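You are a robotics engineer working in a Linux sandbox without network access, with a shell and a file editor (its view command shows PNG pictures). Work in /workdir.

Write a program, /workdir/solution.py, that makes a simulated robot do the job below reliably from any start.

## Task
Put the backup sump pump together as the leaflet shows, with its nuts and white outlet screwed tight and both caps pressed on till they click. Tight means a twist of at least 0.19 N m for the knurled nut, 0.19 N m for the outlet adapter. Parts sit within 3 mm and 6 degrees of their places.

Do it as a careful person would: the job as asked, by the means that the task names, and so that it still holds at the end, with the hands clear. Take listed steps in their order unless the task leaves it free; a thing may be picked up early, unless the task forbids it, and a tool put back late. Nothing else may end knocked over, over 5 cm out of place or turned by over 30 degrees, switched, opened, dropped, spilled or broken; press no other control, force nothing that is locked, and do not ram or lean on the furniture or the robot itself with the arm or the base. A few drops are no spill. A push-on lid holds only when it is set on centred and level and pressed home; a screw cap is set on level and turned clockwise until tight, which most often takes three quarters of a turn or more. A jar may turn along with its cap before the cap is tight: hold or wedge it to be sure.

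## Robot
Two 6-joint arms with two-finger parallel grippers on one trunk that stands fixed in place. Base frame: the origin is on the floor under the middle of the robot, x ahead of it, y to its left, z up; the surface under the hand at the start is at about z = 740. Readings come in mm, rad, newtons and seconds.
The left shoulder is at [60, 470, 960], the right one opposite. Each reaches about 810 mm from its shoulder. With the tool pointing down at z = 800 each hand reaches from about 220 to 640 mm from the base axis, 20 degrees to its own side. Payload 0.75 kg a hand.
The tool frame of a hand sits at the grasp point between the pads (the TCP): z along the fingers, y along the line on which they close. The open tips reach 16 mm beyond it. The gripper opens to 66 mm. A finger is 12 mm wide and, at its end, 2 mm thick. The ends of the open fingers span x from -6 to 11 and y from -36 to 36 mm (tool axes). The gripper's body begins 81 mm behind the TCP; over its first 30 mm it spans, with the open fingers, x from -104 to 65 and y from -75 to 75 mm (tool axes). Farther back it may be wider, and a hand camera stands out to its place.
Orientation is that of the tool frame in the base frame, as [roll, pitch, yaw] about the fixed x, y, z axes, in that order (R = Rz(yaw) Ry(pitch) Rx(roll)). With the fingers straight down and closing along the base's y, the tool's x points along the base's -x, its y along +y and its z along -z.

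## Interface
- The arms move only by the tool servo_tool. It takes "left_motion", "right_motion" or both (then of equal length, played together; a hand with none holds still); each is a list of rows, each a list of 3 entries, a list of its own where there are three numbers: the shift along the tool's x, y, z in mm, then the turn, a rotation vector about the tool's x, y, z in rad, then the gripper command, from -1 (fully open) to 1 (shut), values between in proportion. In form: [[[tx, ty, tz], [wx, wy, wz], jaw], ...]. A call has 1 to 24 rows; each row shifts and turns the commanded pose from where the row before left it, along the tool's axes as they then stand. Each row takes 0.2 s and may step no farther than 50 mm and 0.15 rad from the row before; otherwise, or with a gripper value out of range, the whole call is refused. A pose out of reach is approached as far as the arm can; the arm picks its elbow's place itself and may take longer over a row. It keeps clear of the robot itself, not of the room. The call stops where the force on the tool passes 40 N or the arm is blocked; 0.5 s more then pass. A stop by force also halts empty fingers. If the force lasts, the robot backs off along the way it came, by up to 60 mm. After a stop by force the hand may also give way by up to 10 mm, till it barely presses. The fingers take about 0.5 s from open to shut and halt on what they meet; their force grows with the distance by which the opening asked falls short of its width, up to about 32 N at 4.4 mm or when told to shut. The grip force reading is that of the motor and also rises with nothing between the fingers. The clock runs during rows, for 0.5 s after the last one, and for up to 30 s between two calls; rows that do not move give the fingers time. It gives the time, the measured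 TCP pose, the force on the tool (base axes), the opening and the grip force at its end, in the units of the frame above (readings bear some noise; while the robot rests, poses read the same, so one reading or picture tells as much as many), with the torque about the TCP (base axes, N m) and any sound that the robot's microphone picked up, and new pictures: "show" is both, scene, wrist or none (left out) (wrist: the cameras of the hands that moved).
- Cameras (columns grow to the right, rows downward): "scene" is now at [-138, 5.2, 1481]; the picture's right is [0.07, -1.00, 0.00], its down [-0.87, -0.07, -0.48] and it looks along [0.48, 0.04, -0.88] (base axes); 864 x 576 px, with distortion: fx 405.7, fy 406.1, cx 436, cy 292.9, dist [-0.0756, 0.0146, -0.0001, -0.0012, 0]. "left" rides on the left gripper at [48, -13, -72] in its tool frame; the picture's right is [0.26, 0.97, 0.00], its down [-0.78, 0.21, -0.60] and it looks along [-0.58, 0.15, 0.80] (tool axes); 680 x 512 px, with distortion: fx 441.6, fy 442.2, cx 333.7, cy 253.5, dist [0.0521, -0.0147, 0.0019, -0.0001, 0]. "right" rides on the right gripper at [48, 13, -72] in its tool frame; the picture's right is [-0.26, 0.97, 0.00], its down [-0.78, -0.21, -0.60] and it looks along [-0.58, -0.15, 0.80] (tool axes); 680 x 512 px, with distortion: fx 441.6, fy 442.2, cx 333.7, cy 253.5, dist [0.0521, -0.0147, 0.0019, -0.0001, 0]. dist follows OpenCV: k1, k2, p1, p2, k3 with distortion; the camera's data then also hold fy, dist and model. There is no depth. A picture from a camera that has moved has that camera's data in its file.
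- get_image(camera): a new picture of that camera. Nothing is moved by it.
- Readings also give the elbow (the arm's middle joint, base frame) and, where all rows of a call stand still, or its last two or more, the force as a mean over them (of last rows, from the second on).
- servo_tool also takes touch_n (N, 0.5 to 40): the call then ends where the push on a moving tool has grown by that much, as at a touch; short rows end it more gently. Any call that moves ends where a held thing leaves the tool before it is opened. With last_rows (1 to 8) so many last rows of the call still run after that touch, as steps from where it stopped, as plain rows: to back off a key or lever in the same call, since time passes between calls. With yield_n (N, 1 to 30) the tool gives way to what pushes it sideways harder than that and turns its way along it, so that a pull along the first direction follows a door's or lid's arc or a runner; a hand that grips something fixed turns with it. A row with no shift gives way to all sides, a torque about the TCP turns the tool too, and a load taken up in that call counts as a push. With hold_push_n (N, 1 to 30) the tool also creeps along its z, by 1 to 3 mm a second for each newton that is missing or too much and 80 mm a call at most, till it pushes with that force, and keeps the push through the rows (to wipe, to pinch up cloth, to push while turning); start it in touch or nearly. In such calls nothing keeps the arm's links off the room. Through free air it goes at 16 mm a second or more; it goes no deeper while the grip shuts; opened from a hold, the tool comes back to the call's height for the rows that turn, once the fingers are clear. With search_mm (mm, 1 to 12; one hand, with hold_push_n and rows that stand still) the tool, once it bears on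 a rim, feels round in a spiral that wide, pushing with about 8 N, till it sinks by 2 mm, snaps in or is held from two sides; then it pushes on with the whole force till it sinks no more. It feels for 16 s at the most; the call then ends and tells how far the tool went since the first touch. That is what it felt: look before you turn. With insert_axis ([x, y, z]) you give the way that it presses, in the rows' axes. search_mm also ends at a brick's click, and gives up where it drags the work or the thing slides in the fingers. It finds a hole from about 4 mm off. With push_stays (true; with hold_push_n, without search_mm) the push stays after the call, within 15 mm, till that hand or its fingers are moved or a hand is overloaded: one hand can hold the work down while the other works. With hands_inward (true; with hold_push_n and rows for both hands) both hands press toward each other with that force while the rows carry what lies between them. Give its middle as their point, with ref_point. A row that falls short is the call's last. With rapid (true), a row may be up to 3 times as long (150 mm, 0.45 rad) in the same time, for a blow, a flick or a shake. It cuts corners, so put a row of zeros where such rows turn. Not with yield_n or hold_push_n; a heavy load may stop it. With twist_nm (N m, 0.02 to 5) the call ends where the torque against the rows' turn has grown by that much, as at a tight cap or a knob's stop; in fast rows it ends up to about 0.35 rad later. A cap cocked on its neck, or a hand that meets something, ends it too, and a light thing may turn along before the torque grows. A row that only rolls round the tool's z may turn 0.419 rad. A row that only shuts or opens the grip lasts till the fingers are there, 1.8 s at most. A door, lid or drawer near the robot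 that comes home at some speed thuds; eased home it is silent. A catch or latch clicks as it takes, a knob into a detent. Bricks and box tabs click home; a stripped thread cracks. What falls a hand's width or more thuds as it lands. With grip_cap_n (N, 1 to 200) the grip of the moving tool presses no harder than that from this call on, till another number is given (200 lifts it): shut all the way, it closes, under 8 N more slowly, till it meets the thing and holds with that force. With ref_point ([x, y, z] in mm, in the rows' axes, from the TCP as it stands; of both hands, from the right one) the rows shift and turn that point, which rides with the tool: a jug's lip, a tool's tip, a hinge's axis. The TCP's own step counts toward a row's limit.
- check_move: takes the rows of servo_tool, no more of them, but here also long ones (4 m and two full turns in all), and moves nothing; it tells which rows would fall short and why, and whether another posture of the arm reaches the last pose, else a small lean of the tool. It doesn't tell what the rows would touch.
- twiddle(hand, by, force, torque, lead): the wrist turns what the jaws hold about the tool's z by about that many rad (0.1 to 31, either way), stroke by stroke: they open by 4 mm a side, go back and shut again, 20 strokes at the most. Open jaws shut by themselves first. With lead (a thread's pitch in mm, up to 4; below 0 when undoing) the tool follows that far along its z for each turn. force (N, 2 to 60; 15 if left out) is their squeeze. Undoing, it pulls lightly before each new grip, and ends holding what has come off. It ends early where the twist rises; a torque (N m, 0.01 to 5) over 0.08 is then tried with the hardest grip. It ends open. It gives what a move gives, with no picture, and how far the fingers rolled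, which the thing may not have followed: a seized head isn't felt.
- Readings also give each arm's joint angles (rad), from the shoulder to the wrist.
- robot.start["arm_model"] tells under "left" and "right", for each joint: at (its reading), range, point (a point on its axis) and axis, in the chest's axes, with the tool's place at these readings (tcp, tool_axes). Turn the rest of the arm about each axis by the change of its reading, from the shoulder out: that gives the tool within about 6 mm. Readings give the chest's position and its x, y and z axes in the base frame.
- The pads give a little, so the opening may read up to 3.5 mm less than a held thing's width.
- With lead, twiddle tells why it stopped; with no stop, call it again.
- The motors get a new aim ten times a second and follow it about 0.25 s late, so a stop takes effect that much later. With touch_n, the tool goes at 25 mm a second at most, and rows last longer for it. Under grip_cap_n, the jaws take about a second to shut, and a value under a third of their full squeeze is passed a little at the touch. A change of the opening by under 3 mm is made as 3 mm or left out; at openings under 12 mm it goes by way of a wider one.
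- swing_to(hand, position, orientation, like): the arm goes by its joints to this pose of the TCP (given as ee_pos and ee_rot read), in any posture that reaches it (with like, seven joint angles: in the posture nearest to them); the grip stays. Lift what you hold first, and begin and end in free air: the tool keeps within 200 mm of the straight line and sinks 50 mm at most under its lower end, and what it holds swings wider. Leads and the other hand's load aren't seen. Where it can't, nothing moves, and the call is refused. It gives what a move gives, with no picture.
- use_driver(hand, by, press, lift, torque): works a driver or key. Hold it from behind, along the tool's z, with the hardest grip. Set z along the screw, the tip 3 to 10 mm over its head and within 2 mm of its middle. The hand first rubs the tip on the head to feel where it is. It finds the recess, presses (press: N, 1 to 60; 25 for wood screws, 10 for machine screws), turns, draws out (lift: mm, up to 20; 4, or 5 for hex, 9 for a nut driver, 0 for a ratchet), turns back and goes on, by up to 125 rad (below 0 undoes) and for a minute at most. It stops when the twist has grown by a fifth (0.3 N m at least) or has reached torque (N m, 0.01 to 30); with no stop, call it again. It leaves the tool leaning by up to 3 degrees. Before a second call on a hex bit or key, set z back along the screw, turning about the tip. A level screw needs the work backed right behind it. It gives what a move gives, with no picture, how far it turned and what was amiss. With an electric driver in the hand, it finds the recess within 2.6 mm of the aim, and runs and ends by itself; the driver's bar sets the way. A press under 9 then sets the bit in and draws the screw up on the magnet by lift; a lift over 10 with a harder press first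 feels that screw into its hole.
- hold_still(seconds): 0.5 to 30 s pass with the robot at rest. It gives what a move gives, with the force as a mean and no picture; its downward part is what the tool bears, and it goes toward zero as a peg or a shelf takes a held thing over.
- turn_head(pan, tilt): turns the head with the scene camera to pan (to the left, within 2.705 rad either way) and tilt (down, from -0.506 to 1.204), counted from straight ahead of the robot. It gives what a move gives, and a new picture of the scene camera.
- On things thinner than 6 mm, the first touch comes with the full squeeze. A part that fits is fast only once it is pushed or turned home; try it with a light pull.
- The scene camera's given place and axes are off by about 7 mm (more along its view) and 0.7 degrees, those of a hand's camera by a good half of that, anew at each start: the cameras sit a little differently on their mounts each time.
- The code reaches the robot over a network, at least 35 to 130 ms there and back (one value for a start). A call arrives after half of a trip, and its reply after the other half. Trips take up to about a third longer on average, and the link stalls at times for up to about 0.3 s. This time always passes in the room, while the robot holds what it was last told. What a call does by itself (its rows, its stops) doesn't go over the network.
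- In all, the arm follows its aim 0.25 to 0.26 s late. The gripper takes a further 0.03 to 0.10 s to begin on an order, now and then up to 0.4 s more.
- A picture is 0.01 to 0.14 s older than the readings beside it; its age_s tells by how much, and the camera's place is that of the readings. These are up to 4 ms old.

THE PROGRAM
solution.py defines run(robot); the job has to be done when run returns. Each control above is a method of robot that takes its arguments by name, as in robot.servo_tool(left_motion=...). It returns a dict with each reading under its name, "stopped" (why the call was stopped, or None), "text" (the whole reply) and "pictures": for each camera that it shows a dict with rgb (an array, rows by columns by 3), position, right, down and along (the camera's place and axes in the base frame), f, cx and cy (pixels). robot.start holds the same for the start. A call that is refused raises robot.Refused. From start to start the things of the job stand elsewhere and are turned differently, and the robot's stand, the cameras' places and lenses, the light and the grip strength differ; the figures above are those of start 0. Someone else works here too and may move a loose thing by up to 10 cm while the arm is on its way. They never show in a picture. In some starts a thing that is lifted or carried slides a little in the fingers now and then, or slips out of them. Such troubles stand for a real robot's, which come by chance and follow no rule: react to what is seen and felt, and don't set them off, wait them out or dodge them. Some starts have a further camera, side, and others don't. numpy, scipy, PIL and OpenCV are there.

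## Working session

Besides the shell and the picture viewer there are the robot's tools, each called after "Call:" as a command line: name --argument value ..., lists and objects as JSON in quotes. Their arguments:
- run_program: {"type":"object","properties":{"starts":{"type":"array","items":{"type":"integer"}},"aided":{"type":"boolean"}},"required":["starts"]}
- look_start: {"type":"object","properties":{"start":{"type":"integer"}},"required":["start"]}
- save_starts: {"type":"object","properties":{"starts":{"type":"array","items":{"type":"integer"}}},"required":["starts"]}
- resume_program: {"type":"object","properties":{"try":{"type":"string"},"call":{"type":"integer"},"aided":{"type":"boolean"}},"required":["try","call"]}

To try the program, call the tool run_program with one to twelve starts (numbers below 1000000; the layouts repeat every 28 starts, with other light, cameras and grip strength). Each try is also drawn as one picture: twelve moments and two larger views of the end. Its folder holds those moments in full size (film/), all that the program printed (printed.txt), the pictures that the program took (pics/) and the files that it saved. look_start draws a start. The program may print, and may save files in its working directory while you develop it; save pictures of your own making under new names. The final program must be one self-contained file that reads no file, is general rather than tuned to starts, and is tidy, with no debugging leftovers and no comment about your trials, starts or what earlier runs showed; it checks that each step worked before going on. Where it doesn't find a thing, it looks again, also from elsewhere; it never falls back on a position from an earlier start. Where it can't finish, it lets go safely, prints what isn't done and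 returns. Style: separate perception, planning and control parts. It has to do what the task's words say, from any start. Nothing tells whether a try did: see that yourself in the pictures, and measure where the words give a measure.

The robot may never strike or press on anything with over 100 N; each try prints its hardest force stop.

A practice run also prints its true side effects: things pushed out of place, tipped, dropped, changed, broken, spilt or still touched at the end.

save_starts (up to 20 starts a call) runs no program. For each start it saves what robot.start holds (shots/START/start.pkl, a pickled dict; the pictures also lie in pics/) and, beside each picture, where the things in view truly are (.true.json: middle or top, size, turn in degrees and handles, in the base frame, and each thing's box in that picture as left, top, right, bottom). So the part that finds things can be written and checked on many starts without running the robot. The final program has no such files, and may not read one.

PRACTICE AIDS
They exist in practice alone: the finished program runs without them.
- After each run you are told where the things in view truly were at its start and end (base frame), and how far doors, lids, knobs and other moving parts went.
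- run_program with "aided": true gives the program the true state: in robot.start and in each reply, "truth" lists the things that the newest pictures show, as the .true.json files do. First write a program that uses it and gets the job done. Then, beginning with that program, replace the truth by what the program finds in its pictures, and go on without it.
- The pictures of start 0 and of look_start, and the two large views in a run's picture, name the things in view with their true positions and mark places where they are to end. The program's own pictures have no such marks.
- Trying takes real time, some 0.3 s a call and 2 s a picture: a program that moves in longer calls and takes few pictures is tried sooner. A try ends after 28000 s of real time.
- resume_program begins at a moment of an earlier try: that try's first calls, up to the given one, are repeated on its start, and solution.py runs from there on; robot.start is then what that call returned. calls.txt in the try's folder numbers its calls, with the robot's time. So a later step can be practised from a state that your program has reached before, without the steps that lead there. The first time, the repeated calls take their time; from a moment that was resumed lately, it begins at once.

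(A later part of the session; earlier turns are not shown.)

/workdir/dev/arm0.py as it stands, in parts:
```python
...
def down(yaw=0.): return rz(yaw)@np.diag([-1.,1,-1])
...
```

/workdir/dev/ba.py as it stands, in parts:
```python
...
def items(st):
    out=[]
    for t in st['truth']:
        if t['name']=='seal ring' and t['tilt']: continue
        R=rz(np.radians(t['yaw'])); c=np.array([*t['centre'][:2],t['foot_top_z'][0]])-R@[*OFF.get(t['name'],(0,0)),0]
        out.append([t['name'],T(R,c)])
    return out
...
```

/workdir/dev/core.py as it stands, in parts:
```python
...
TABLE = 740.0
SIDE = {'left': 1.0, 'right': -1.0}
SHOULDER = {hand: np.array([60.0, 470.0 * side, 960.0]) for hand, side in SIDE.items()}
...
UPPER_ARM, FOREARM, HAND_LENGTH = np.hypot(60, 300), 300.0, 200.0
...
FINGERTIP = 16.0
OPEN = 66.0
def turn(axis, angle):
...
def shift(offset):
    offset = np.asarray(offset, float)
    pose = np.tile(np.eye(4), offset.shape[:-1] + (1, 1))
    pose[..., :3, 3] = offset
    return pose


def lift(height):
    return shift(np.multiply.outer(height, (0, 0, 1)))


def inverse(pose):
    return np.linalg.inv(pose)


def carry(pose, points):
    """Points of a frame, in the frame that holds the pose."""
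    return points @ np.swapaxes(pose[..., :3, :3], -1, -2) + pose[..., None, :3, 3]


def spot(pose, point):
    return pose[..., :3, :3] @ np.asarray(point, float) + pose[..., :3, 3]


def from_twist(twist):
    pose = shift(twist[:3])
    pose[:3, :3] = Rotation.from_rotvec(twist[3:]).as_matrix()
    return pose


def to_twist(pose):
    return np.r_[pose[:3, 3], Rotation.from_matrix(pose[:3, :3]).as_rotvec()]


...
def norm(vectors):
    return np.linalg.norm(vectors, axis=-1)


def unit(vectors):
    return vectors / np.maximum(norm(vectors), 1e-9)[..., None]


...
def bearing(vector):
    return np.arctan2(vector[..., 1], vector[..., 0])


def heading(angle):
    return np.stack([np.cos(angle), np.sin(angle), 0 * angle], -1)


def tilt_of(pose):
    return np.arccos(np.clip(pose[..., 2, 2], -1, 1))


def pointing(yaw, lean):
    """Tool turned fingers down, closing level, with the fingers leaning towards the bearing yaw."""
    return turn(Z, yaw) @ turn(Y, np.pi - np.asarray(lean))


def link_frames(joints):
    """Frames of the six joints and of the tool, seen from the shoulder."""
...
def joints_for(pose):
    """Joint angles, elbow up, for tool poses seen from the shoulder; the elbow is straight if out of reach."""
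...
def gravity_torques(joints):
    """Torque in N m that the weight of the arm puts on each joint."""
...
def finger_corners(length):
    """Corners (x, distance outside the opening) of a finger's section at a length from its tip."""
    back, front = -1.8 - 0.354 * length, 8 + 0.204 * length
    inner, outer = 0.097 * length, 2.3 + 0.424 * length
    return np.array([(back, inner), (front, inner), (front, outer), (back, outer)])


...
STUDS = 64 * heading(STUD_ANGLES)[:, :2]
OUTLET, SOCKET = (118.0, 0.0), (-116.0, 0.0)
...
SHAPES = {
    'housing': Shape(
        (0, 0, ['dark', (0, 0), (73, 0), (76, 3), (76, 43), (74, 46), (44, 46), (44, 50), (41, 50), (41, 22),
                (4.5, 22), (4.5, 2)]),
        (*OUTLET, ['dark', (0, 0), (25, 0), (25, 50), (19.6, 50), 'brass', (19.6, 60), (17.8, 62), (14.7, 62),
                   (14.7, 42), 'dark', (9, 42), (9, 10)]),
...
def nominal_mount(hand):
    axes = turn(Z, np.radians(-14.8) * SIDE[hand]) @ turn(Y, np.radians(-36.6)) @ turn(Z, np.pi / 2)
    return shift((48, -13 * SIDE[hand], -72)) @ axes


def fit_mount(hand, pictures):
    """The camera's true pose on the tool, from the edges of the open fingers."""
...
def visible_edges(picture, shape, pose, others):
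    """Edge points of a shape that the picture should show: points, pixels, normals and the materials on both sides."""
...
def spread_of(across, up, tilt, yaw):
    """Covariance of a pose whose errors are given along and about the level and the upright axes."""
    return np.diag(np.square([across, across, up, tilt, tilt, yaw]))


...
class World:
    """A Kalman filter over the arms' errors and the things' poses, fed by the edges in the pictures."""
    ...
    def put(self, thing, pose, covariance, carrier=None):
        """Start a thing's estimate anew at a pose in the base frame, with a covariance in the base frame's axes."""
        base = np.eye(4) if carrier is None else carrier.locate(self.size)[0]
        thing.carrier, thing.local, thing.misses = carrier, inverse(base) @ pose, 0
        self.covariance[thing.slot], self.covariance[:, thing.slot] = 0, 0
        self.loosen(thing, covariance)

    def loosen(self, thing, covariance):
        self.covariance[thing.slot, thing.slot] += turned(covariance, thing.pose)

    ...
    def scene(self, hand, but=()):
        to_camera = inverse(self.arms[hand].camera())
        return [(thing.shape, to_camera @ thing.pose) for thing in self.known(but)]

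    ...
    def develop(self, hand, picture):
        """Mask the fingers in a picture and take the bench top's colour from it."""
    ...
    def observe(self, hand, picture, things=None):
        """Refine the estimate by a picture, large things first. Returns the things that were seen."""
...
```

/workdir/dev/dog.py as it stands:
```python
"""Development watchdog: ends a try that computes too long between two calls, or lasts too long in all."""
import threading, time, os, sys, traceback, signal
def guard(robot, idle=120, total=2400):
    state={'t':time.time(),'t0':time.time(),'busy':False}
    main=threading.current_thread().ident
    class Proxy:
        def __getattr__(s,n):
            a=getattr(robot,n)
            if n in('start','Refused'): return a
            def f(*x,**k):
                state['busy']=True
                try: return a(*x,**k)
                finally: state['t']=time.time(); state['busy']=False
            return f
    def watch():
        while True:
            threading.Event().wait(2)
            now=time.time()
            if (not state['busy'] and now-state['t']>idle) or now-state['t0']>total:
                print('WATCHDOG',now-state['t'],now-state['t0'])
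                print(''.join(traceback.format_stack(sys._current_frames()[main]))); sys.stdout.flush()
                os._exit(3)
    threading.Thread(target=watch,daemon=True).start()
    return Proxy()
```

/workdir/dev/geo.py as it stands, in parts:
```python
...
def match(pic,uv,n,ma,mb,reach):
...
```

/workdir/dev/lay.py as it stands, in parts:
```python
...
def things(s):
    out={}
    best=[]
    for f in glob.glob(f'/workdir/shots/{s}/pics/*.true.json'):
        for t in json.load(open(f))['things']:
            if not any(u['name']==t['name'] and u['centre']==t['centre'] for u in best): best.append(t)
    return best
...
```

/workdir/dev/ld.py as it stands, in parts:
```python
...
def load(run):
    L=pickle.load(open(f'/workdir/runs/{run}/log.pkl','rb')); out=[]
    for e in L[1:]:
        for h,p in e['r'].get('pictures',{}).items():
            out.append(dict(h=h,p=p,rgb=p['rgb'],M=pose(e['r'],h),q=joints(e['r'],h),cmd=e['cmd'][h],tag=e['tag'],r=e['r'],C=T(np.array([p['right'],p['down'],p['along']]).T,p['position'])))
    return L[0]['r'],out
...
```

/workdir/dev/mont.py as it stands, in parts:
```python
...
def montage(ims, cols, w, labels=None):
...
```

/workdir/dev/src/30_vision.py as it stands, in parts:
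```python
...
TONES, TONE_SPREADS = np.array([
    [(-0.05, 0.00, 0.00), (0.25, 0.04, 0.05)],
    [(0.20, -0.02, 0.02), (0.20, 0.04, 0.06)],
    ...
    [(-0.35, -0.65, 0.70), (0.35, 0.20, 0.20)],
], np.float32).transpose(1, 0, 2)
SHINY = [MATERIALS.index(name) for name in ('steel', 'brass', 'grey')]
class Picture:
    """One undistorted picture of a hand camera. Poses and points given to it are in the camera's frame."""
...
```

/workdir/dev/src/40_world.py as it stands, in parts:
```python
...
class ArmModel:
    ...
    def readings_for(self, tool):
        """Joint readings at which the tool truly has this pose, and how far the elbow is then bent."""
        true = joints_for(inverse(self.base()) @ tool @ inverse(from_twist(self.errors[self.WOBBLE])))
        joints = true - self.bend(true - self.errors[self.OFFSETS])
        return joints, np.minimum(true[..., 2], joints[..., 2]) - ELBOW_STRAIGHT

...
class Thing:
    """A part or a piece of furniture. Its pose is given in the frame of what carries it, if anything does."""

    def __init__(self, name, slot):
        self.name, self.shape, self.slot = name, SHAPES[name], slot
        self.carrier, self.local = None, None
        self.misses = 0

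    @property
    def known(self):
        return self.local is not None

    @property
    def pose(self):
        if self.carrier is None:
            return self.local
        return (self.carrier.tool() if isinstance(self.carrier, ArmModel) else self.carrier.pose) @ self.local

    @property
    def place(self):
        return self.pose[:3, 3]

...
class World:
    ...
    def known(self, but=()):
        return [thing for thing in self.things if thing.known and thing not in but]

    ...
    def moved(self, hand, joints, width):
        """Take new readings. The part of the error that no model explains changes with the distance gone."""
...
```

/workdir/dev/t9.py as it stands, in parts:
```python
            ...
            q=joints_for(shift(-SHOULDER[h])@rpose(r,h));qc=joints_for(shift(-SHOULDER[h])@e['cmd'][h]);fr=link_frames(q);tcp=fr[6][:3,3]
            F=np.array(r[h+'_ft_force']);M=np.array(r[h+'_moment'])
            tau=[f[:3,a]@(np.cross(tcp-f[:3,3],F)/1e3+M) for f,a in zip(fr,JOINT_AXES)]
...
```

```bash
cd /workdir/dev; python - <<'EOF'
import re
s=open('src/30_vision.py').read()
a=s.index("    [(-0.05, 0.00, 0.00)");b=s.index("], np.float32).transpose")
s=s[:a]+"""    [(-0.10, 0.00, 0.00), (0.22, 0.025, 0.03)],
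    [(0.20, -0.02, 0.02), (0.20, 0.04, 0.06)],
    [(-0.93, -0.08, 0.16), (0.38, 0.06, 0.08)],
    [(-0.07, -0.07, 0.14), (0.40, 0.06, 0.10)],
    [(-0.50, 0.15, -0.50), (0.48, 0.10, 0.24)],
    [(0.05, -0.08, 0.15), (0.28, 0.035, 0.055)],
    [(-0.10, -0.09, 0.17), (0.24, 0.04, 0.06)],
    [(-0.58, -0.47, 0.13), (0.40, 0.14, 0.07)],
    [(-0.40, 0.24, -0.87), (0.36, 0.09, 0.34)],
    [(-0.52, 0.70, 0.00), (0.32, 0.18, 0.12)],
    [(-0.35, 0.50, -0.40), (0.30, 0.13, 0.18)],
    [(-0.48, -0.50, 0.66), (0.28, 0.14, 0.12)],
"""+s[b:]
open('src/30_vision.py','w').write(s)
EOF
cat > src/50_plan.py <<'EOF'


# ======================================================================================
# Planning
# ======================================================================================

JOINT_LOW = np.array([-2.9, -1.6, 0.0, -2.8, 0.4, -2.9])
JOINT_HIGH = np.array([2.9, 1.15, 2.9, 2.8, 2.1, 2.9])
LEAST_BEND = 0.28
DECK = (178.0, 885.0)
LEANS = np.radians([0, 10, 19, 27, 34, 41, 48, 54, -15, -30, -45])
SPINS = turn(Z, np.arange(24) * np.pi / 12)
PAD_MIDDLE = 3.0


@dataclass
class Grip:
    """The fingers meet a part this high, this far from its axis and this far from their tips."""
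    width: float
    height: float
    depth: float
    offset: float = 0.0
    play: float = 20.0

    @property
    def opening(self):
        return min(self.width + self.play, OPEN)

    def holds(self, leans=LEANS):
        """Tool poses in the part's frame, for each lean and side and for each spin about the part's axis."""
        pinch = shift((-PAD_MIDDLE, 0, self.depth - FINGERTIP))
        sides = (self.offset, -self.offset) if self.offset else (0,)
        return np.array([SPINS @ shift((0, y, self.height)) @ pointing(0, lean) @ pinch for lean in leans for y in sides])


GRIPS = {
    'shaft': Grip(8, 65, 9), 'impeller': Grip(24, 40, 10), 'ring': Grip(7.3, 4, 3.5, offset=49.3, play=16),
    'motor': Grip(56, 45, 13), 'nut': Grip(24.6, 11, 6), 'poppet': Grip(11.8, 33, 5.5), 'adapter': Grip(43, 37, 9),
    'riser': Grip(33.4, 62, 13), 'rod': Grip(8, 118, 11), 'bumper': Grip(22, 9, 5.5), 'float': Grip(48, 33, 11),
    'cap': Grip(49.4, 10.5, 6.5), 'stop': Grip(20.8, 10.5, 6.5),
}


def hand_spheres(hand, width):
    """Spheres (x, y, z, radius) that fill the gripper, in the tool frame."""
    spheres = [(x, y, -97, 18) for x in (-8, 8) for y in np.linspace(-63, 63, 6)]
    spheres += [(55, -13 * SIDE[hand], -88, 15), (-82, 0, -125, 30), (-45, 0, -125, 22), (0, 0, -130, 33),
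                (0, 0, -165, 33), (0, 0, -200, 38)]
    for side in (-1, 1):
        spheres += [(x, side * (width / 2 + 21), -64, 15) for x in (-18, 0, 18)]
        for length in (1.5, 5, 9.5, 15, 22, 30, 40, 52, 66):
            (back, inner), _, (front, outer), _ = finger_corners(length)
            radius = (outer - inner) / 2
            spheres += [(x, side * (width / 2 + inner + radius), FINGERTIP - length, radius)
                        for x in np.linspace(back + 0.8 * radius, front - 0.8 * radius, 3)]
    return np.array(spheres)


def part_spheres(shape, pose):
    """Small spheres on the rims of a part's solids."""
    points = [(x, y, z) + radius * direction for x, y, _, radius, low, high in shape.solids
              for z in np.linspace(low, high, 2 + int((high - low) / 25))
              for direction in heading(np.linspace(0, 2 * np.pi, 4 + int(radius / 3), endpoint=False))]
    return np.c_[carry(pose, np.array(points)), np.zeros(len(points))]


def corner_distance(a, b):
    """Signed distance from the region where both a and b are negative."""
    return np.hypot(np.maximum(a, 0), np.maximum(b, 0)) + np.minimum(np.maximum(a, b), 0)


class Space:
    """What a hand has to keep clear of."""

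    def __init__(self, world, bench, but=(), extra=()):
        self.world, self.bench = world, bench
        self.bodies = [(thing.shape, thing.pose) for thing in world.known(but) if not thing.in_hand] + list(extra)

    def distance(self, points, limit=40.0):
        """Signed distance of points from all things, the bench top, the tall furniture and the robot's deck."""
        x, y, z = points.T
        nearest = np.minimum(z - TABLE + 3, corner_distance(x - DECK[0], z - DECK[1]))
        nearest = np.minimum(nearest, self.bench.from_furniture(points))
        for shape, pose in self.bodies:
            size = max(shape.radius, shape.height * np.sin(tilt_of(pose))) + limit
            near = np.flatnonzero((np.abs(x - pose[0, 3]) < size) & (np.abs(y - pose[1, 3]) < size)
                                  & (z < pose[2, 3] + shape.height + limit))
            local = carry(inverse(pose), points[near]).astype(np.float32).T[:, :, None]
            cx, cy, inner, outer, low, high = shape.solids.astype(np.float32).T
            radius = np.hypot(local[0] - cx, local[1] - cy)
            across = np.maximum(radius - outer, np.where(inner > 0, inner - radius, -np.inf))
            solids = corner_distance(across, np.maximum(local[2] - high, low - local[2]))
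            nearest[near] = np.minimum(nearest[near], solids.min(1))
        return nearest

    def clearance(self, tools, spheres):
        """The least gap of the spheres at each tool pose, with an allowance that grows away from the fingertips."""
        centres = carry(tools, spheres[:, :3])
        gaps = self.distance(centres.reshape(-1, 3), 70.0).reshape(centres.shape[:-1])
        return (gaps - spheres[:, 3] - 0.035 * norm(spheres[:, :3] - (0, 0, FINGERTIP))).min(-1)

    def posture_cost(self, hand, tools):
        """How awkward the arm is at each tool pose; infinite if out of reach."""
        joints, bend = self.world.arms[hand].readings_for(tools)
        cost = (6 * np.maximum(0, 0.6 - bend) + 2 * np.maximum(0, 0.8 - joints[..., 4]) + 0.5 * joints[..., 3] ** 2
                + 0.12 * joints[..., 5] ** 2 + 1.2 * tilt_of(tools @ turn(Y, np.pi)))
        reached = (bend > LEAST_BEND) & ((joints > JOINT_LOW) & (joints < JOINT_HIGH)).all(-1)
        return np.where(reached, cost, np.inf)

    def cost(self, hand, tools, width, rise):
        """Cost of coming down by rise to each tool pose with the fingers this wide; infinite if it can't be done."""
        cost = np.maximum(self.posture_cost(hand, tools), self.posture_cost(hand, lift(rise) @ tools))
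        reached = np.isfinite(cost)
        gap = self.clearance(tools[reached], hand_spheres(hand, width))
        cost[reached] += np.where(gap > 0.5, 0.35 * np.maximum(0, 7 - gap), 20 - 5 * gap) + np.where(gap > -2, 0, np.inf)
        return cost


def between(start, end, step, angle=0.1):
    """Poses along the straight way from one pose to another, without the first."""
    offset, twist = end[:3, 3] - start[:3, 3], to_twist(inverse(start) @ end)
    count = int(max(norm(offset) / step, norm(twist[3:]) / angle)) + 1
    return np.array([shift(offset * k) @ start @ from_twist(np.r_[0, 0, 0, twist[3:] * k])
                     for k in np.arange(1, count + 1) / count])


def raised(arm, tool, height):
    """A tool pose lifted to at least a height, and drawn towards the shoulder as far as that needs."""
    tool = lift(max(0.0, height - tool[2, 3])) @ tool
    inward = heading(bearing(SHOULDER[arm.hand] - spot(tool, (0, 0, -HAND_LENGTH))))
    options = shift(np.outer(np.arange(0, 200, 4.0), inward)) @ tool
    return options[np.argmax(arm.readings_for(options)[1] > LEAST_BEND)]


def plan_path(space, arm, goal, spheres):
    """Joint readings along a way to a tool pose: direct if that is clear, else up, over and down."""
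    start, best = arm.tool(), (-np.inf, None)
    for height in (0, 830, 870, 910, 950, 1000, 1060):
        up, over = raised(arm, start, height), raised(arm, goal, height)
        rising, sinking = (arm.readings_for(between(a, b, 25))[0] for a, b in ((start, up), (over, goal)))
        first, last = rising[-1], arm.readings_for(over)[0]
        count = int(np.abs((last - first) * (1.6, 1.6, 1.2, 1, 1, 0.8)).max() / 0.05) + 1
        joints = np.vstack([rising, np.linspace(first, last, count + 1)[1:], sinking])
        tools = arm.tool(joints)
        from_ends = np.minimum(norm(tools[:, :3, 3] - start[:3, 3]), norm(tools[:, :3, 3] - goal[:3, 3]))
        gaps = space.clearance(np.array([start, *tools]), spheres)
        wanted = np.minimum(min(gaps[0], gaps[-1]) - 2 + 0.12 * from_ends, 28)
        spare = (gaps[1:] - wanted).min()
        best = max(best, (spare, joints), key=lambda option: option[0])
        if spare >= 0:
            break
    return best[1]
EOF
cat > src/60_control.py <<'EOF'


# ======================================================================================
# Control: the arms
# ======================================================================================

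class Drive:
    """Aims an arm's soft joints past their sag and their friction, and learns both as it goes."""
    STIFFNESS = np.array([43, 265, 227, 10.4, 37, 10.4])
    SAG, SAG_PER_TORQUE = np.radians([(0, -0.48, -0.1, 0, 0.14, 0), (0, 0.12, 0, 0.9, 0.5, 0)])
    SLACK, SLACK_PER_TORQUE = np.radians([(0.11, 0, 0.39, 0.15, 0.19, 0.13), (0, 0.1, 0, 0, 0, 0)])

    def __init__(self, hand):
        self.hand, self.aim, self.jaw = hand, None, -1.0
        self.way, self.learnt = np.ones(6), np.zeros((2, 6))

    def lag(self, joints, way):
        """How far the joints rest from their aim after they have moved this way."""
        torques = gravity_torques(joints)
        slack = self.SLACK + self.SLACK_PER_TORQUE * np.abs(torques)
        return self.SAG + self.SAG_PER_TORQUE * torques - way * slack + np.where(way > 0, *self.learnt)

    def aims_for(self, start, path):
        ways, turning_point = [], start
        for joints in path:
            moves = np.abs(joints - turning_point) > np.radians(0.07)
            self.way = np.where(moves, np.sign(joints - turning_point), self.way)
            turning_point = np.where(moves, joints, turning_point)
            ways.append(self.way)
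        return path - self.lag(path, np.array(ways))

    def learn(self, before, joints):
        surprise = np.clip(joints - self.aim - self.lag(joints, self.way), -0.02, 0.02)
        slid = (joints - before) * self.way > np.radians(0.1)
        surprise *= np.where(slid | (surprise * self.way < 0), 0.7, 0)
        self.learnt += surprise * np.where([self.way > 0, self.way < 0], 1, 0.6)

    def rows_to(self, aims):
        """Rows of the servo tool through these aims, with more put in where a step would be too long."""
        rows = []
        for aim in aims:
            for count in itertools.count(1):
                poses = link_frames(np.linspace(self.aim, aim, count + 1))[6]
                steps = np.array([to_twist(step) for step in inverse(poses[:-1]) @ poses[1:]])
                if norm(steps[:, :3]).max() < 49 and norm(steps[:, 3:]).max() < 0.147:
                    break
            rows += [[step[:3].tolist(), step[3:].tolist(), self.jaw] for step in steps]
            self.aim = aim
        return rows


def jaw_for(width):
    return float(np.clip(1 - 2 * width / OPEN, -1, 1))


class Rig:
    """The robot. Every reply goes into the world's estimate."""

    def __init__(self, robot, world):
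        self.robot, self.world = robot, world
        self.drives = {hand: Drive(hand) for hand in SIDE}
        self.read(robot.start)

    def read(self, reply):
        self.reply = reply
        for hand in SIDE:
            tool = shift(np.array(reply[hand + '_ee_pos']) - SHOULDER[hand])
            tool[:3, :3] = Rotation.from_euler('xyz', reply[hand + '_ee_rot']).as_matrix()
            self.world.moved(hand, joints_for(tool), reply[hand + '_gripper_width'])
        return reply

    def anchor(self, hand):
        """Make the robot's aim a known one, where the arm now is."""
        drive, joints = self.drives[hand], self.world.arms[hand].joints
        drive.aim = joints - (drive.lag(joints, 1) + drive.lag(joints, -1)) / 2
        tool = shift(SHOULDER[hand]) @ link_frames(drive.aim)[6]
        self.read(self.robot.swing_to(hand=hand, position=tool[:3, 3].tolist(), like=list(self.reply[hand + '_joint angles']),
                                      orientation=Rotation.from_matrix(tool[:3, :3]).as_euler('xyz').tolist()))

    def play(self, aims, still=0, show=False, **options):
        """Send each hand through its aims. False if the robot stopped on the way."""
        rows = {hand: self.drives[hand].rows_to(path) for hand, path in aims.items()}
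        count = max(map(len, rows.values())) + still
        for hand, own in rows.items():
            own += [[[0.0] * 3, [0.0] * 3, self.drives[hand].jaw]] * (count - len(own))
        for first in range(0, count, 24):
            shown = {'show': 'wrist'} if show and first + 24 >= count else {}
            self.read(self.robot.servo_tool(**{hand + '_motion': own[first:first + 24] for hand, own in rows.items()},
                                            **shown, **options))
            if self.reply['stopped'] or 'short' in self.reply['text'] or 'out of reach' in self.reply['text']:
                note('stop', self.reply['stopped'], self.reply['text'].split('\n')[-3:])
                for hand in aims:
                    self.anchor(hand)
                return False
        return True

    def follow(self, hand, path, free=True, **options):
        """Lead the joints along a path of readings."""
        drive, arm = self.drives[hand], self.world.arms[hand]
        before = arm.joints if len(path) < 4 else path[-4]
        done = self.play({hand: drive.aims_for(arm.joints, path)}, **options)
        if done and free:
            drive.learn(before, arm.joints)
        return done

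    def glide(self, hand, tool, step=12.0, **options):
        """Move the tool straight to a pose, by this many mm a row."""
        arm = self.world.arms[hand]
        return self.follow(hand, arm.readings_for(between(arm.tool(), tool, step))[0], **options)

    def set_jaw(self, hand, width, **options):
        self.drives[hand].jaw = jaw_for(width)
        self.play({hand: []}, still=1, **options)

    def picture(self, hand):
        """The picture of the last reply, or a new one."""
        data = self.reply.get('pictures', {}).pop(hand, None) or self.robot.get_image(camera=hand)['pictures'][hand]
        return Picture(data)
EOF
python - <<'EOF'
s=open('/workdir/dev/src/40_world.py').read()
s=s.replace("""    @property
    def place(self):""","""    @property
    def in_hand(self):
        return isinstance(self.carrier, ArmModel)

    @property
    def place(self):""").replace("(self.carrier.tool() if isinstance(self.carrier, ArmModel) else self.carrier.pose)","(self.carrier.tool() if self.in_hand else self.carrier.pose)")
open('/workdir/dev/src/40_world.py','w').write(s)
EOF
grep -h -i "reach\|short" ../runs/0*/printed.txt | cut -c1-260 | sort | uniq -c | sort -rn | head -12
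```

```text
      5 every row is in reach
      1 left hand would fall short: row 2, 3 (row 2: the arm is stretched; short by 28.0 mm and 0.0 rad; no clear posture reaches the last pose from here; it does with the tool turned by [-0.122, -0.506, -0.052] rad about the base axes)
      1 left hand would fall short: row 1, 2, 3 (row 1: the arm is stretched; short by 28.0 mm and 0.0 rad; no clear posture reaches the last pose from here)
      1 left hand out of reach, approached as far as the arm can: row 2 (row 2: the arm is stretched; short by 28.0 mm and 0.0 rad)
      1 left hand out of reach, approached as far as the arm can: row 1 (row 1: the arm is stretched; short by 28.0 mm and 0.0 rad)
      1 !! pump housing None ["left hand out of reach, approached as far as the arm can: row 2 (row 2: the arm would meet the robot's body; short by 18.0 mm and 0.0 rad)"]
      1 !! pump housing None ["left hand out of reach, approached as far as the arm can: row 1 (row 1: the arm would meet the robot's body; short by 34.0 mm and 0.0 rad)"]
      1 !! pump housing None ["left hand out of reach, approached as far as the arm can: row 1 (row 1: the arm would meet the robot's body; short by 21.0 mm and 0.0 rad)"]
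      1 !! knurled nut None ["left hand out of reach, approached as far as the arm can: row 1 (row 1: the arm would meet the robot's body; short by 41.0 mm and 0.0 rad)"]
      1 !! knurled nut None ["left hand out of reach, approached as far as the arm can: row 1 (row 1: the arm would meet the robot's body; short by 4.0 mm and 0.105 rad)"]
      1 !! float bumper None ["right hand out of reach, approached as far as the arm can: row 5 (row 5: the arm would meet the robot's body; short by 10.0 mm and 0.035 rad)"]
      1 !!  None ['left hand out of reach, approached as far as the arm can: row 3 (row 3: joint 5 at its end (1 is at the shoulder); short by 32.0 mm and 0.0 rad)']
```

```bash
cd /workdir/dev; python - <<'EOF'
s=open('src/50_plan.py').read()
s=s.replace('''    def cost(self, hand, tools, width, rise):
        """Cost of coming down by rise to each tool pose with the fingers this wide; infinite if it can't be done."""
        cost = np.maximum(self.posture_cost(hand, tools), self.posture_cost(hand, lift(rise) @ tools))
        reached = np.isfinite(cost)
        gap = self.clearance(tools[reached], hand_spheres(hand, width))
''','''    def cost(self, hand, tools, width, rise):
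        """Cost of being at each tool pose, and that much above it, with the fingers this wide; infinite if it can't be."""
        cost = np.maximum(self.posture_cost(hand, tools), self.posture_cost(hand, lift(rise) @ tools))
        reached = np.isfinite(cost)
        gap = self.clearance(tools[reached], hand_spheres(hand, width))
''')
s+='''

@dataclass
class Seat:
    """A part's place in the housing's frame, and how far above it the part first meets what it goes on."""
    name: str
    place: tuple
    entry: float


SEATS = [
    Seat('shaft', (0, 0, 2), 20), Seat('impeller', (0, 0, 22), 56), Seat('ring', (0, 0, 46), 4),
    Seat('motor', (0, 0, 50), 34), *[Seat('nut', (x, y, 70), 14) for x, y in STUDS], Seat('poppet', (*OUTLET, 34), 20),
    Seat('adapter', (*OUTLET, 50), 12), Seat('riser', (*OUTLET, 75), 22), Seat('rod', (*SOCKET, 12), 18),
    Seat('bumper', (*SOCKET, 33), 114), Seat('float', (*SOCKET, 47), 100), Seat('cap', (0, 0, 112), 11),
    Seat('stop', (*SOCKET, 135), 12),
]


@dataclass
class Leg:
    """One carry of a part: the hand, its pose in the part's frame, and the part's next pose."""
    hand: str
    hold: np.ndarray
    site: np.ndarray
    last: bool


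def blindness(hand, holds):
    """Cost of holds in which the hand's camera doesn't see the foot of the part."""
    x, y, z = np.moveaxis(inverse(holds @ nominal_mount(hand))[..., :3, 3], -1, 0)
    return 8 * np.clip(np.abs(np.arctan2(y, z)) - 0.42, 0, 0.3)


def plan_leg(space, thing, goal, rise, leans=LEANS, spots=()):
    """The first carry of the cheapest route to a goal, by way of free spots on the bench if need be; None if none."""
    grip, hands = GRIPS[thing.name], list(SIDE)
    holds = grip.holds(leans)
    any_hold = grip.holds()

    def costs(site, options, width, above):
        table = np.array([space.cost(hand, site @ options, width, above) for hand in hands])
        return table, table.min(-1, keepdims=True) if thing.shape.round else table

    allowed = (np.abs(any_hold[:, None] - holds).max((2, 3, 4)) < 1e-6).any(1)[:, None]
    seen = np.array([blindness(hand, any_hold[:, :1]) for hand in hands])
    to_go = np.where(allowed, costs(goal, any_hold, grip.width + 8, rise)[1] + seen, np.inf)
    target = np.full(to_go.shape, -1)
    taking, _ = costs(thing.pose, any_hold, grip.opening, 40)
    sites = [site @ spin for site in spots for spin in (SPINS[:1] if thing.shape.round else SPINS[::3])]
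    if sites:
        tables = [costs(site, any_hold, grip.opening, 40)[1] for site in spots]
        tables = np.array(tables if thing.shape.round else [np.roll(t, -k, -1) for t in tables for k in range(0, 24, 3)])
        for _ in range(2):
            onward = tables + (tables + to_go).min((1, 2, 3), keepdims=True) + 6
            target, to_go = np.where(onward.min(0) < to_go, onward.argmin(0), target), np.minimum(onward.min(0), to_go)
    total = taking + to_go
    if not np.isfinite(total.min()):
        return None
    index = np.unravel_index(total.argmin(), total.shape)
    site = np.broadcast_to(target, total.shape)[index]
    note('leg', thing.name, hands[index[0]], 'hold', index[1:], 'cost', taking[index].round(1), total.min().round(1), site)
    return Leg(hands[index[0]], any_hold[index[1:]], goal if site < 0 else sites[site], site < 0)


def best_spin(space, hand, thing, site, rise):
    """The turn about its axis with which a held part is best brought to a site; None if there is no way."""
    spins = turn(Z, np.arange(48) * np.pi / 24) if thing.shape.round else SPINS[:1]
    cost = space.cost(hand, site @ spins @ inverse(thing.local), GRIPS[thing.name].width + 8, rise)
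    return spins[cost.argmin()] if np.isfinite(cost.min()) else None
'''
open('src/50_plan.py','w').write(s)
EOF
cat > src/70_skills.py <<'EOF'


# ======================================================================================
# Control: handling the parts
# ======================================================================================

class Setback(Exception):
    """A step did not go as planned and has to be looked at anew."""


class Worker:
    """Looks, picks and places."""

    def __init__(self, robot):
        self.world = World(['housing'] + [seat.name for seat in SEATS])
        self.housing = self.world['housing']
        self.rig, self.bench = Rig(robot, self.world), Bench()
        self.arms = self.world.arms

    def space(self, *but):
        return Space(self.world, self.bench, but)

    def held(self, hand):
        return next((thing for thing in self.world.known() if thing.carrier is self.arms[hand]), None)

    def spheres(self, hand):
        thing, spheres = self.held(hand), hand_spheres(hand, self.arms[hand].width)
        return np.vstack([spheres, part_spheres(thing.shape, thing.local)]) if thing else spheres

    def look(self, hand, things=None):
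        picture = self.world.develop(hand, self.rig.picture(hand))
        seen = self.world.observe(hand, picture, things)
        snap(self, hand, picture, seen)
        return seen

    def travel(self, hand, tool, show=False):
        path = plan_path(self.space(), self.arms[hand], tool, self.spheres(hand))
        if not self.rig.follow(hand, path, still=2 * show, show=show):
            raise Setback(f'the {hand} arm was stopped on its way')

    def park(self, hand):
        place = np.array([250, 370 * SIDE[hand], 1040])
        tool = shift(place) @ pointing(bearing(place - SHOULDER[hand]), 0)
        if norm(self.arms[hand].tool()[:3, 3] - place) > 40:
            self.travel(hand, tool)

    def settle(self, hand, goal, point, tolerance, tries=4):
        """Nudge the tool till a point that rides on it is level with where the goal has it."""
        for _ in range(tries):
            miss = spot(self.arms[hand].tool(), point) - spot(goal, point)
            note('  settle', miss)
            if norm(miss * (1, 1, 0.4)) < tolerance:
                return True
            self.rig.glide(hand, goal)
        return False

    def pick(self, thing, hand, hold):
        grip, arm, rig = GRIPS[thing.name], self.arms[hand], self.rig
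        above = thing.shape.height - grip.height + grip.depth
        rig.drives[hand].jaw = jaw_for(grip.opening)
        self.travel(hand, thing.pose @ hold @ lift(-above - 45), show=True)
        for back in (above + 8, 0):
            if thing not in self.look(hand):
                raise Setback(f'the {thing.name} is not where it was')
            rig.glide(hand, thing.pose @ hold @ lift(-back), step=12 if back else 7, still=1, show=True)
        self.look(hand)
        self.settle(hand, thing.pose @ hold, (0, 0, FINGERTIP), 1.3)
        rig.set_jaw(hand, 0)
        note('  shut', thing.name, arm.width, rig.reply[hand + '_finger_force'])
        if abs(arm.width - grip.width + 1) > 4:
            rig.set_jaw(hand, grip.opening)
            raise Setback(f'the fingers did not get the {thing.name}')
        pose = thing.pose
        self.world.put(thing, arm.tool() @ shift((0, -spot(inverse(arm.tool()) @ pose @ hold, (0, 0, 0))[1], 0)) @ inverse(arm.tool()) @ pose,
                       spread_of(1.0, 1.0, 0.025, 0.025), arm)
        rig.glide(hand, raised(arm, arm.tool(), arm.tool()[2, 3] + 40), step=10, still=1, show=True)
        if thing not in self.look(hand):
            raise Setback(f'the {thing.name} is not in the hand')
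        note('  in hand', to_twist(thing.local @ hold))

    def release(self, hand, thing, opening, carrier=None):
        arm, pose = self.arms[hand], thing.pose
        self.rig.set_jaw(hand, opening)
        self.world.put(thing, pose, spread_of(1.0, 2.0, 0.01, 0.02), carrier)

    def insert(self, hand, thing, seat, depth=0.0):
        """Bring a held part down into its seat till it is this far above it."""
        arm, rig = self.arms[hand], self.rig
        spin = best_spin(self.space(), hand, thing, self.housing.pose @ shift(seat.place) @ lift(depth), seat.entry - depth + 25)
        if spin is None:
            raise Setback(f'the {thing.name} cannot be brought to its place as it is held')

        def goal(height):
            return self.housing.pose @ shift(seat.place) @ lift(height) @ spin @ inverse(thing.local)

        def offset():
            return inverse(self.housing.pose @ shift(seat.place) @ spin) @ thing.pose

        self.travel(hand, goal(seat.entry + 40), show=True)
        for attempt in range(5):
            for height in (14, 4):
                self.look(hand)
                note('  at', to_twist(offset()) * (1, 1, 1, 57, 57, 57))
                rig.glide(hand, goal(seat.entry + height), step=8, still=1, show=True)
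            self.look(hand)
            self.settle(hand, goal(seat.entry + 3), thing.local[:3, 3], 0.7)
            note('  at', to_twist(offset()) * (1, 1, 1, 57, 57, 57))
            low = max(seat.entry - 8, depth - 1)
            rig.glide(hand, goal(low), step=4, free=False, still=1, show=True)
            self.world.loosen(thing, spread_of(0.4, 0.6, 0.015, 0.005))
            self.look(hand)
            note('  tried', to_twist(offset()) * (1, 1, 1, 57, 57, 57), rig.reply[hand + '_ft_force'])
            if offset()[2, 3] < (seat.entry + low) / 2:
                break
        else:
            raise Setback(f'the {thing.name} does not go in')
        rig.glide(hand, goal(depth - 2), step=6, free=False, still=1, show=True)
        self.look(hand)
        note('  down', to_twist(offset()) * (1, 1, 1, 57, 57, 57), rig.reply[hand + '_ft_force'])
EOF
cat > src/45_bench.py <<'EOF'


class Bench:
    def from_furniture(self, points):
        return np.minimum(corner_distance(self.leaf - points[:, 0], points[:, 2] - 1010), points[:, 1] - self.wall)
EOF
cat > devlib.py <<'EOF'
"""Development helpers, put in front of a dev script."""
import sys,pickle,time,os,json; sys.path.insert(0,'/workdir/dev')
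from dog import guard
from lay import things as true_things
np.set_printoptions(precision=1,suppress=True,linewidth=200,legacy='1.25')
SHORT={'pump housing':'housing','impeller shaft':'shaft','impeller':'impeller','seal ring':'ring','pump motor':'motor','check poppet':'poppet','riser pipe':'riser','float rod':'rod','float bumper':'bumper','float':'float','knurled nut':'nut','terminal cap':'cap','outlet adapter':'adapter','float stop':'stop'}
DEV={'n':0,'log':None,'w':None,'t0':time.time()}
def note(*a):
    if DEV['log'] is None: DEV['log']=open('log.txt','w')
    w=DEV['w'];c=w.rig.reply.get('clock',0) if w else 0
    print('%6.1f'%c,*[round(x,2) if isinstance(x,float) else x for x in a],file=DEV['log'],flush=True)
def true_pose(t):
    n=SHORT[t['name']];off={'housing':(6,0),'motor':(0,10.2)}.get(n,(0,0));M=shift(t['centre'])@turn(Z,np.radians(t['yaw']))@shift((-off[0],-off[1],-SHAPES[n].height/2))
    if t['tilt']==0: M[2,3]=t['foot_top_z'][0]
    return M
def snap(w,hand,pic,seen):
    DEV['n']+=1;os.makedirs('ov',exist_ok=True)
    im=np.ascontiguousarray((255*(pic.rgb[...,::-1]/255.)**.75).astype(np.uint8));sc=w.world.scene(hand);kn=w.world.known()
    for k,(sh,M) in enumerate(sc):
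        if M[2,3]<-50: continue
        try: uv=visible_edges(pic,sh,M,[])[1]
        except Exception: continue
        for p in uv[::2]: cv2.circle(im,tuple(np.rint(p*4).astype(int)),3,(0,255,0) if kn[k] in seen else (0,0,255),-1,cv2.LINE_AA,2)
    cv2.putText(im,'%d %s %.0f'%(DEV['n'],hand,w.rig.reply['clock']),(5,22),0,.7,(0,255,255),2)
    cv2.imwrite('ov/%03d.jpg'%DEV['n'],im)
    note('    pic',DEV['n'],hand,'seen',*[t.name for t in seen],'| miss',*[f'{t.name}{t.misses}' for t in kn if t.misses])
def tell(w,*names):
    T=w.rig.reply.get('truth') or []
    H=[t for t in T if t['name']=='pump housing'];B=inverse(true_pose(H[0])) if H else np.eye(4)
    for t in T:
        if SHORT.get(t['name']) in names: note('   TRUE',t['name'],'in housing' if H else 'base',(B@true_pose(t))[:3,3],'foot',t['foot_top_z'],'tilt',t['tilt'],'yaw',t['yaw'])
def layout_of(robot):
    c=[t['centre'] for t in robot.start['truth']]
    return max(range(28),key=lambda s:sum(t['centre'] in c for t in true_things(s)))
def from_truth(w,robot):
    T=[t for t in true_things(layout_of(robot)) if t['name'] in SHORT]
    for t in T:
        th=next(x for x in w.world.things if x.name==SHORT[t['name']] and not x.known)
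        w.world.put(th,true_pose(t),spread_of(1.5,.3,.002,.02) if t['tilt']==0 else spread_of(1.5,3,.15,.01))
    sh=w.world['shaft'].place;w.bench.leaf=max(t['centre'][0] for t in T if -250<t['centre'][1]<350)+70;w.bench.wall=sh[1]-440
EOF
cat > build.py <<'EOF'
"""python build.py [devscript|-]: joins src/*.py. With a dev script, that and devlib are appended to ../solution.py; '-' writes the final file."""
import sys,glob,re
txt=''.join(open(f).read() for f in sorted(glob.glob('/workdir/dev/src/*.py')))
open('/workdir/dev/core.py','w').write(txt+'\n\ndef note(*a): pass\ndef snap(*a): pass\n')
if len(sys.argv)>1:
    if sys.argv[1]=='-': txt=''.join(l for l in txt.splitlines(True) if not re.match(r'\s*(note|snap|tell|mark)\(',l) and not l.rstrip().endswith('# dev'))
    else: txt+='\n\n'+open('/workdir/dev/devlib.py').read()+'\n\n'+open(sys.argv[1]).read()
    open('/workdir/solution.py','w').write(txt)
EOF
cat > x3.py <<'EOF'
def begin(robot):
    w=DEV['w']=Worker(robot);from_truth(w,robot)
    for h in SIDE: w.rig.anchor(h)
    for h in SIDE: w.park(h)
    for h in SIDE:
        s=SIDE[h];pics=[];views=[]
        for x,y,d,lean,spin in((400,300,400,-.1,0),(470,250,350,-.1,1.3),(340,170,400,-.25,-.7),(500,-50,450,.2,-.3)):
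            t=np.array([x,y*s,740.]);R=pointing(bearing(t-SHOULDER[h]),lean)@turn(2,spin*s)
            w.travel(h,shift(t)@R@shift(-spot(nominal_mount(h),unit(np.array([0,-.25,1]))*d)),show=True)
            pic=w.rig.picture(h);pics.append(pic);w.arms[h].mount=fit_mount(h,pics)
            pic=w.world.develop(h,pic);snap(w,h,pic,w.world.observe(h,pic))
        w.park(h)
    return w
def run(robot):
    robot=guard(robot,total=1500)
    w=begin(robot)
    for seat,thing in list(zip(SEATS,w.world.things[1:]))[:5]:
        note('=====',seat.name)
        try:
            goal=w.housing.pose@shift(seat.place)
            depth={'ring':4,'nut':12}.get(seat.name,0)
            leg=plan_leg(w.space(),thing,goal@lift(depth),seat.entry+25-depth,LEANS[:1] if seat.name=='nut' else LEANS)
            if leg is None: note('no leg');break
            w.park([h for h in SIDE if h!=leg.hand][0])
            w.pick(thing,leg.hand,leg.hold);tell(w,seat.name)
            w.insert(leg.hand,thing,seat,depth);tell(w,seat.name)
            w.release(leg.hand,thing,GRIPS[seat.name].width+10,w.housing)
            a=w.arms[leg.hand];w.rig.glide(leg.hand,raised(a,a.tool(),a.tool()[2,3]+45),still=1,show=True);w.look(leg.hand);tell(w,seat.name)
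            note('  rests',thing.local[:3,3],np.degrees(tilt_of(thing.local)))
        except Setback as e: note('SETBACK',e);break
EOF
python build.py x3.py; cat > t10.py <<'EOF'
import sys;sys.path.insert(0,'/workdir')
from solution import *
import solution
def note(*a): print(*a)
solution.note=note
class R: pass
for s in map(int,sys.argv[1:]):
    r=R();r.start=pickle.load(open(f'/workdir/shots/{s}/start.pkl','rb'));r.start['truth']=true_things(s)
    w=Worker(r);from_truth(w,r);t0=time.time();print('---',s)
    for seat,thing in list(zip(SEATS,w.world.things[1:])):
        goal=w.housing.pose@shift(seat.place);depth={'ring':4,'nut':12,'bumper':60}.get(seat.name,0)
        leg=plan_leg(w.space(),thing,goal@lift(depth),seat.entry+25-depth,LEANS[:1] if seat.name=='nut' else LEANS)
        if leg is None: print(seat.name,None)
        w.world.put(thing,goal,spread_of(1,1,.01,.01),w.housing)
    print(time.time()-t0)
EOF
python t10.py 3 0
```

```text
--- 3
leg shaft right hold (3, 11) cost 0.8 2.0 -1
leg impeller left hold (0, 16) cost 0.3 0.3 -1
leg ring left hold (0, 3) cost 0.6 19.0 -1
leg motor left hold (0, 7) cost 1.3 1.4 -1
leg nut left hold (0, 1) cost 0.3 0.6 -1
nut None
leg nut left hold (0, 6) cost 0.0 0.0 -1
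leg poppet right hold (2, 6) cost 1.7 4.3 -1
leg adapter right hold (0, 6) cost 0.2 0.2 -1
leg riser right hold (0, 21) cost 0.0 0.5 -1
rod None
bumper None
float None
leg cap left hold (8, 17) cost 1.8 3.7 -1
leg stop left hold (8, 16) cost 0.9 1.2 -1
0.557135820388794
--- 0
leg shaft right hold (1, 10) cost 0.3 0.5 -1
leg impeller left hold (2, 7) cost 1.1 1.5 -1
leg ring left hold (1, 7) cost 0.2 19.1 -1
leg motor left hold (2, 14) cost 1.7 2.1 -1
leg nut right hold (0, 8) cost 0.0 0.0 -1
nut None
nut None
leg poppet right hold (3, 4) cost 1.2 4.1 -1
leg adapter right hold (3, 14) cost 1.6 2.4 -1
leg riser right hold (9, 16) cost 0.6 2.6 -1
leg rod right hold (0, 15) cost 0.5 0.5 -1
leg bumper right hold (0, 10) cost 0.4 0.4 -1
leg float right hold (0, 19) cost 0.0 0.0 -1
cap None
leg stop right hold (0, 23) cost 0.4 0.4 -1
0.49820804595947266
```

Call:
run_program --starts '[3]' --aided true

```text
start 3: the program ran to its end; ended at 92 s after 23 calls; force stops 0; side effects: none; picture: runs/018_start3/film.png
truly, at the start (base frame, mm): pump housing middle [414.0, 80.0, 782.0], turned -94.0 degrees; impeller shaft middle [540.0, -95.0, 782.0], turned -90.0 degrees; impeller middle [380.0, 580.0, 766.0], turned 141.0 degrees; seal ring middle [328.0, 386.0, 755.0], turned -86.0 degrees; pump motor middle [487.0, 347.0, 776.0], turned 168.0 degrees; check poppet middle [587.0, -158.0, 759.0], turned -55.0 degrees; riser pipe middle [303.0, -105.0, 780.0], turned 96.0 degrees; float rod middle [540.0, -215.0, 811.0], turned -90.0 degrees; float bumper middle [344.0, -283.0, 747.0], turned 70.0 degrees; float middle [643.0, -269.0, 765.0], turned 157.0 degrees; knurled nut middle [291.0, 170.0, 748.0], turned -72.0 degrees; knurled nut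 middle [449.0, -136.0, 748.0], turned -175.0 degrees; knurled nut middle [532.0, 209.0, 748.0], turned -113.0 degrees; terminal cap middle [603.0, 490.0, 750.0], turned -108.0 degrees; outlet adapter middle [347.0, -176.0, 763.0], turned -57.0 degrees; float stop middle [238.0, 66.0, 749.0], turned 77.0 degrees
truly, at the end (base frame, mm): pump housing middle [414.0, 80.0, 782.0], turned -94.0 degrees; impeller shaft middle [540.0, -95.0, 782.0], turned -90.0 degrees; impeller middle [380.0, 580.0, 766.0], turned 141.0 degrees; seal ring middle [328.0, 386.0, 755.0], turned -86.0 degrees; pump motor middle [487.0, 347.0, 776.0], turned 168.0 degrees; check poppet middle [587.0, -158.0, 759.0], turned -55.0 degrees; riser pipe middle [303.0, -105.0, 780.0], turned 96.0 degrees; float rod middle [540.0, -215.0, 811.0], turned -90.0 degrees; float bumper middle [344.0, -283.0, 747.0], turned 70.0 degrees; float middle [643.0, -269.0, 765.0], turned 157.0 degrees; knurled nut middle [291.0, 170.0, 748.0], turned -72.0 degrees; knurled nut middle [449.0, -136.0, 748.0], turned -175.0 degrees; knurled nut middle [532.0, 209.0, 748.0], turned -113.0 degrees; terminal cap middle [603.0, 490.0, 750.0], turned -108.0 degrees; outlet adapter middle [347.0, -176.0, 763.0], turned -57.0 degrees; float stop middle [238.0, 66.0, 749.0], turned 77.0 degrees
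```

```bash
cd /workdir/runs; d=$(ls -d 0*_start3 | tail -1); cut -c1-190 $d/log.txt
```

```text
  18.3     pic 1 left seen motor ring impeller nut nut | miss
  26.2     pic 2 left seen housing motor adapter riser poppet nut nut bumper rod | miss shaft1
  36.7     pic 3 left seen housing motor ring impeller nut nut stop | miss shaft1
  40.6     pic 4 left seen housing adapter float poppet nut nut bumper rod | miss shaft2
  52.6     pic 5 right seen adapter float riser poppet nut bumper rod | miss shaft3
  60.2     pic 6 right seen housing adapter float riser nut nut nut bumper stop rod | miss shaft4
  70.7     pic 7 right seen float rod | miss shaft5 nut1 poppet1 adapter1 riser1 bumper1
  74.5     pic 8 right seen float poppet nut nut rod | miss housing1 shaft5 adapter1 riser1 bumper1
  82.4 ===== shaft
  82.4 leg shaft right hold (3, 11) cost 0.8 2.1 -1
  91.6     pic 9 right seen | miss housing1 shaft6 adapter1 riser1 bumper1
  91.6 SETBACK the shaft is not where it was
```

```bash
cd /workdir/dev; cat > ov.py <<'EOF'
"""python ov.py run n1 n2 ... [-w width] : montage of overlay pictures to view/a.png"""
import sys,glob,cv2
from mont import montage
a=sys.argv[1:];w=None;cols=None
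if '-w' in a: i=a.index('-w');w=int(a[i+1]);del a[i:i+2]
d=sorted(glob.glob(f'/workdir/runs/{a[0]}*'))[-1];ns=[]
for x in a[1:]:
    if '-' in x: p,q=x.split('-');ns+=range(int(p),int(q)+1)
    else: ns.append(int(x))
ims=[cv2.imread(f'{d}/ov/{n:03d}.jpg') for n in ns];ims=[i for i in ims if i is not None]
cols=1 if len(ims)==1 else 2 if len(ims)<=4 else 3 if len(ims)<=9 else 4
cv2.imwrite('/workdir/view/a.png',montage(ims,cols,w or (680 if cols<3 else 520 if cols==3 else 400)))
EOF
cat mont.py; python ov.py 018 6-9
```

```text
import sys, cv2, numpy as np
def montage(ims, cols, w, labels=None):
    out=[]
    h=int(w*0.72)
    for i,im in enumerate(ims):
        s=min(w/im.shape[1],h/im.shape[0])
        r=cv2.resize(im,None,fx=s,fy=s,interpolation=cv2.INTER_AREA if s<1 else cv2.INTER_CUBIC)
        c=np.zeros((h,w,3),np.uint8); c[:r.shape[0],:r.shape[1]]=r[:h,:w]
        if labels: cv2.putText(c,str(labels[i]),(3,14),0,0.5,(0,255,255),1)
        out.append(c)
    while len(out)%cols: out.append(np.zeros((h,w,3),np.uint8))
    return np.vstack([np.hstack(out[i:i+cols]) for i in range(0,len(out),cols)])
```

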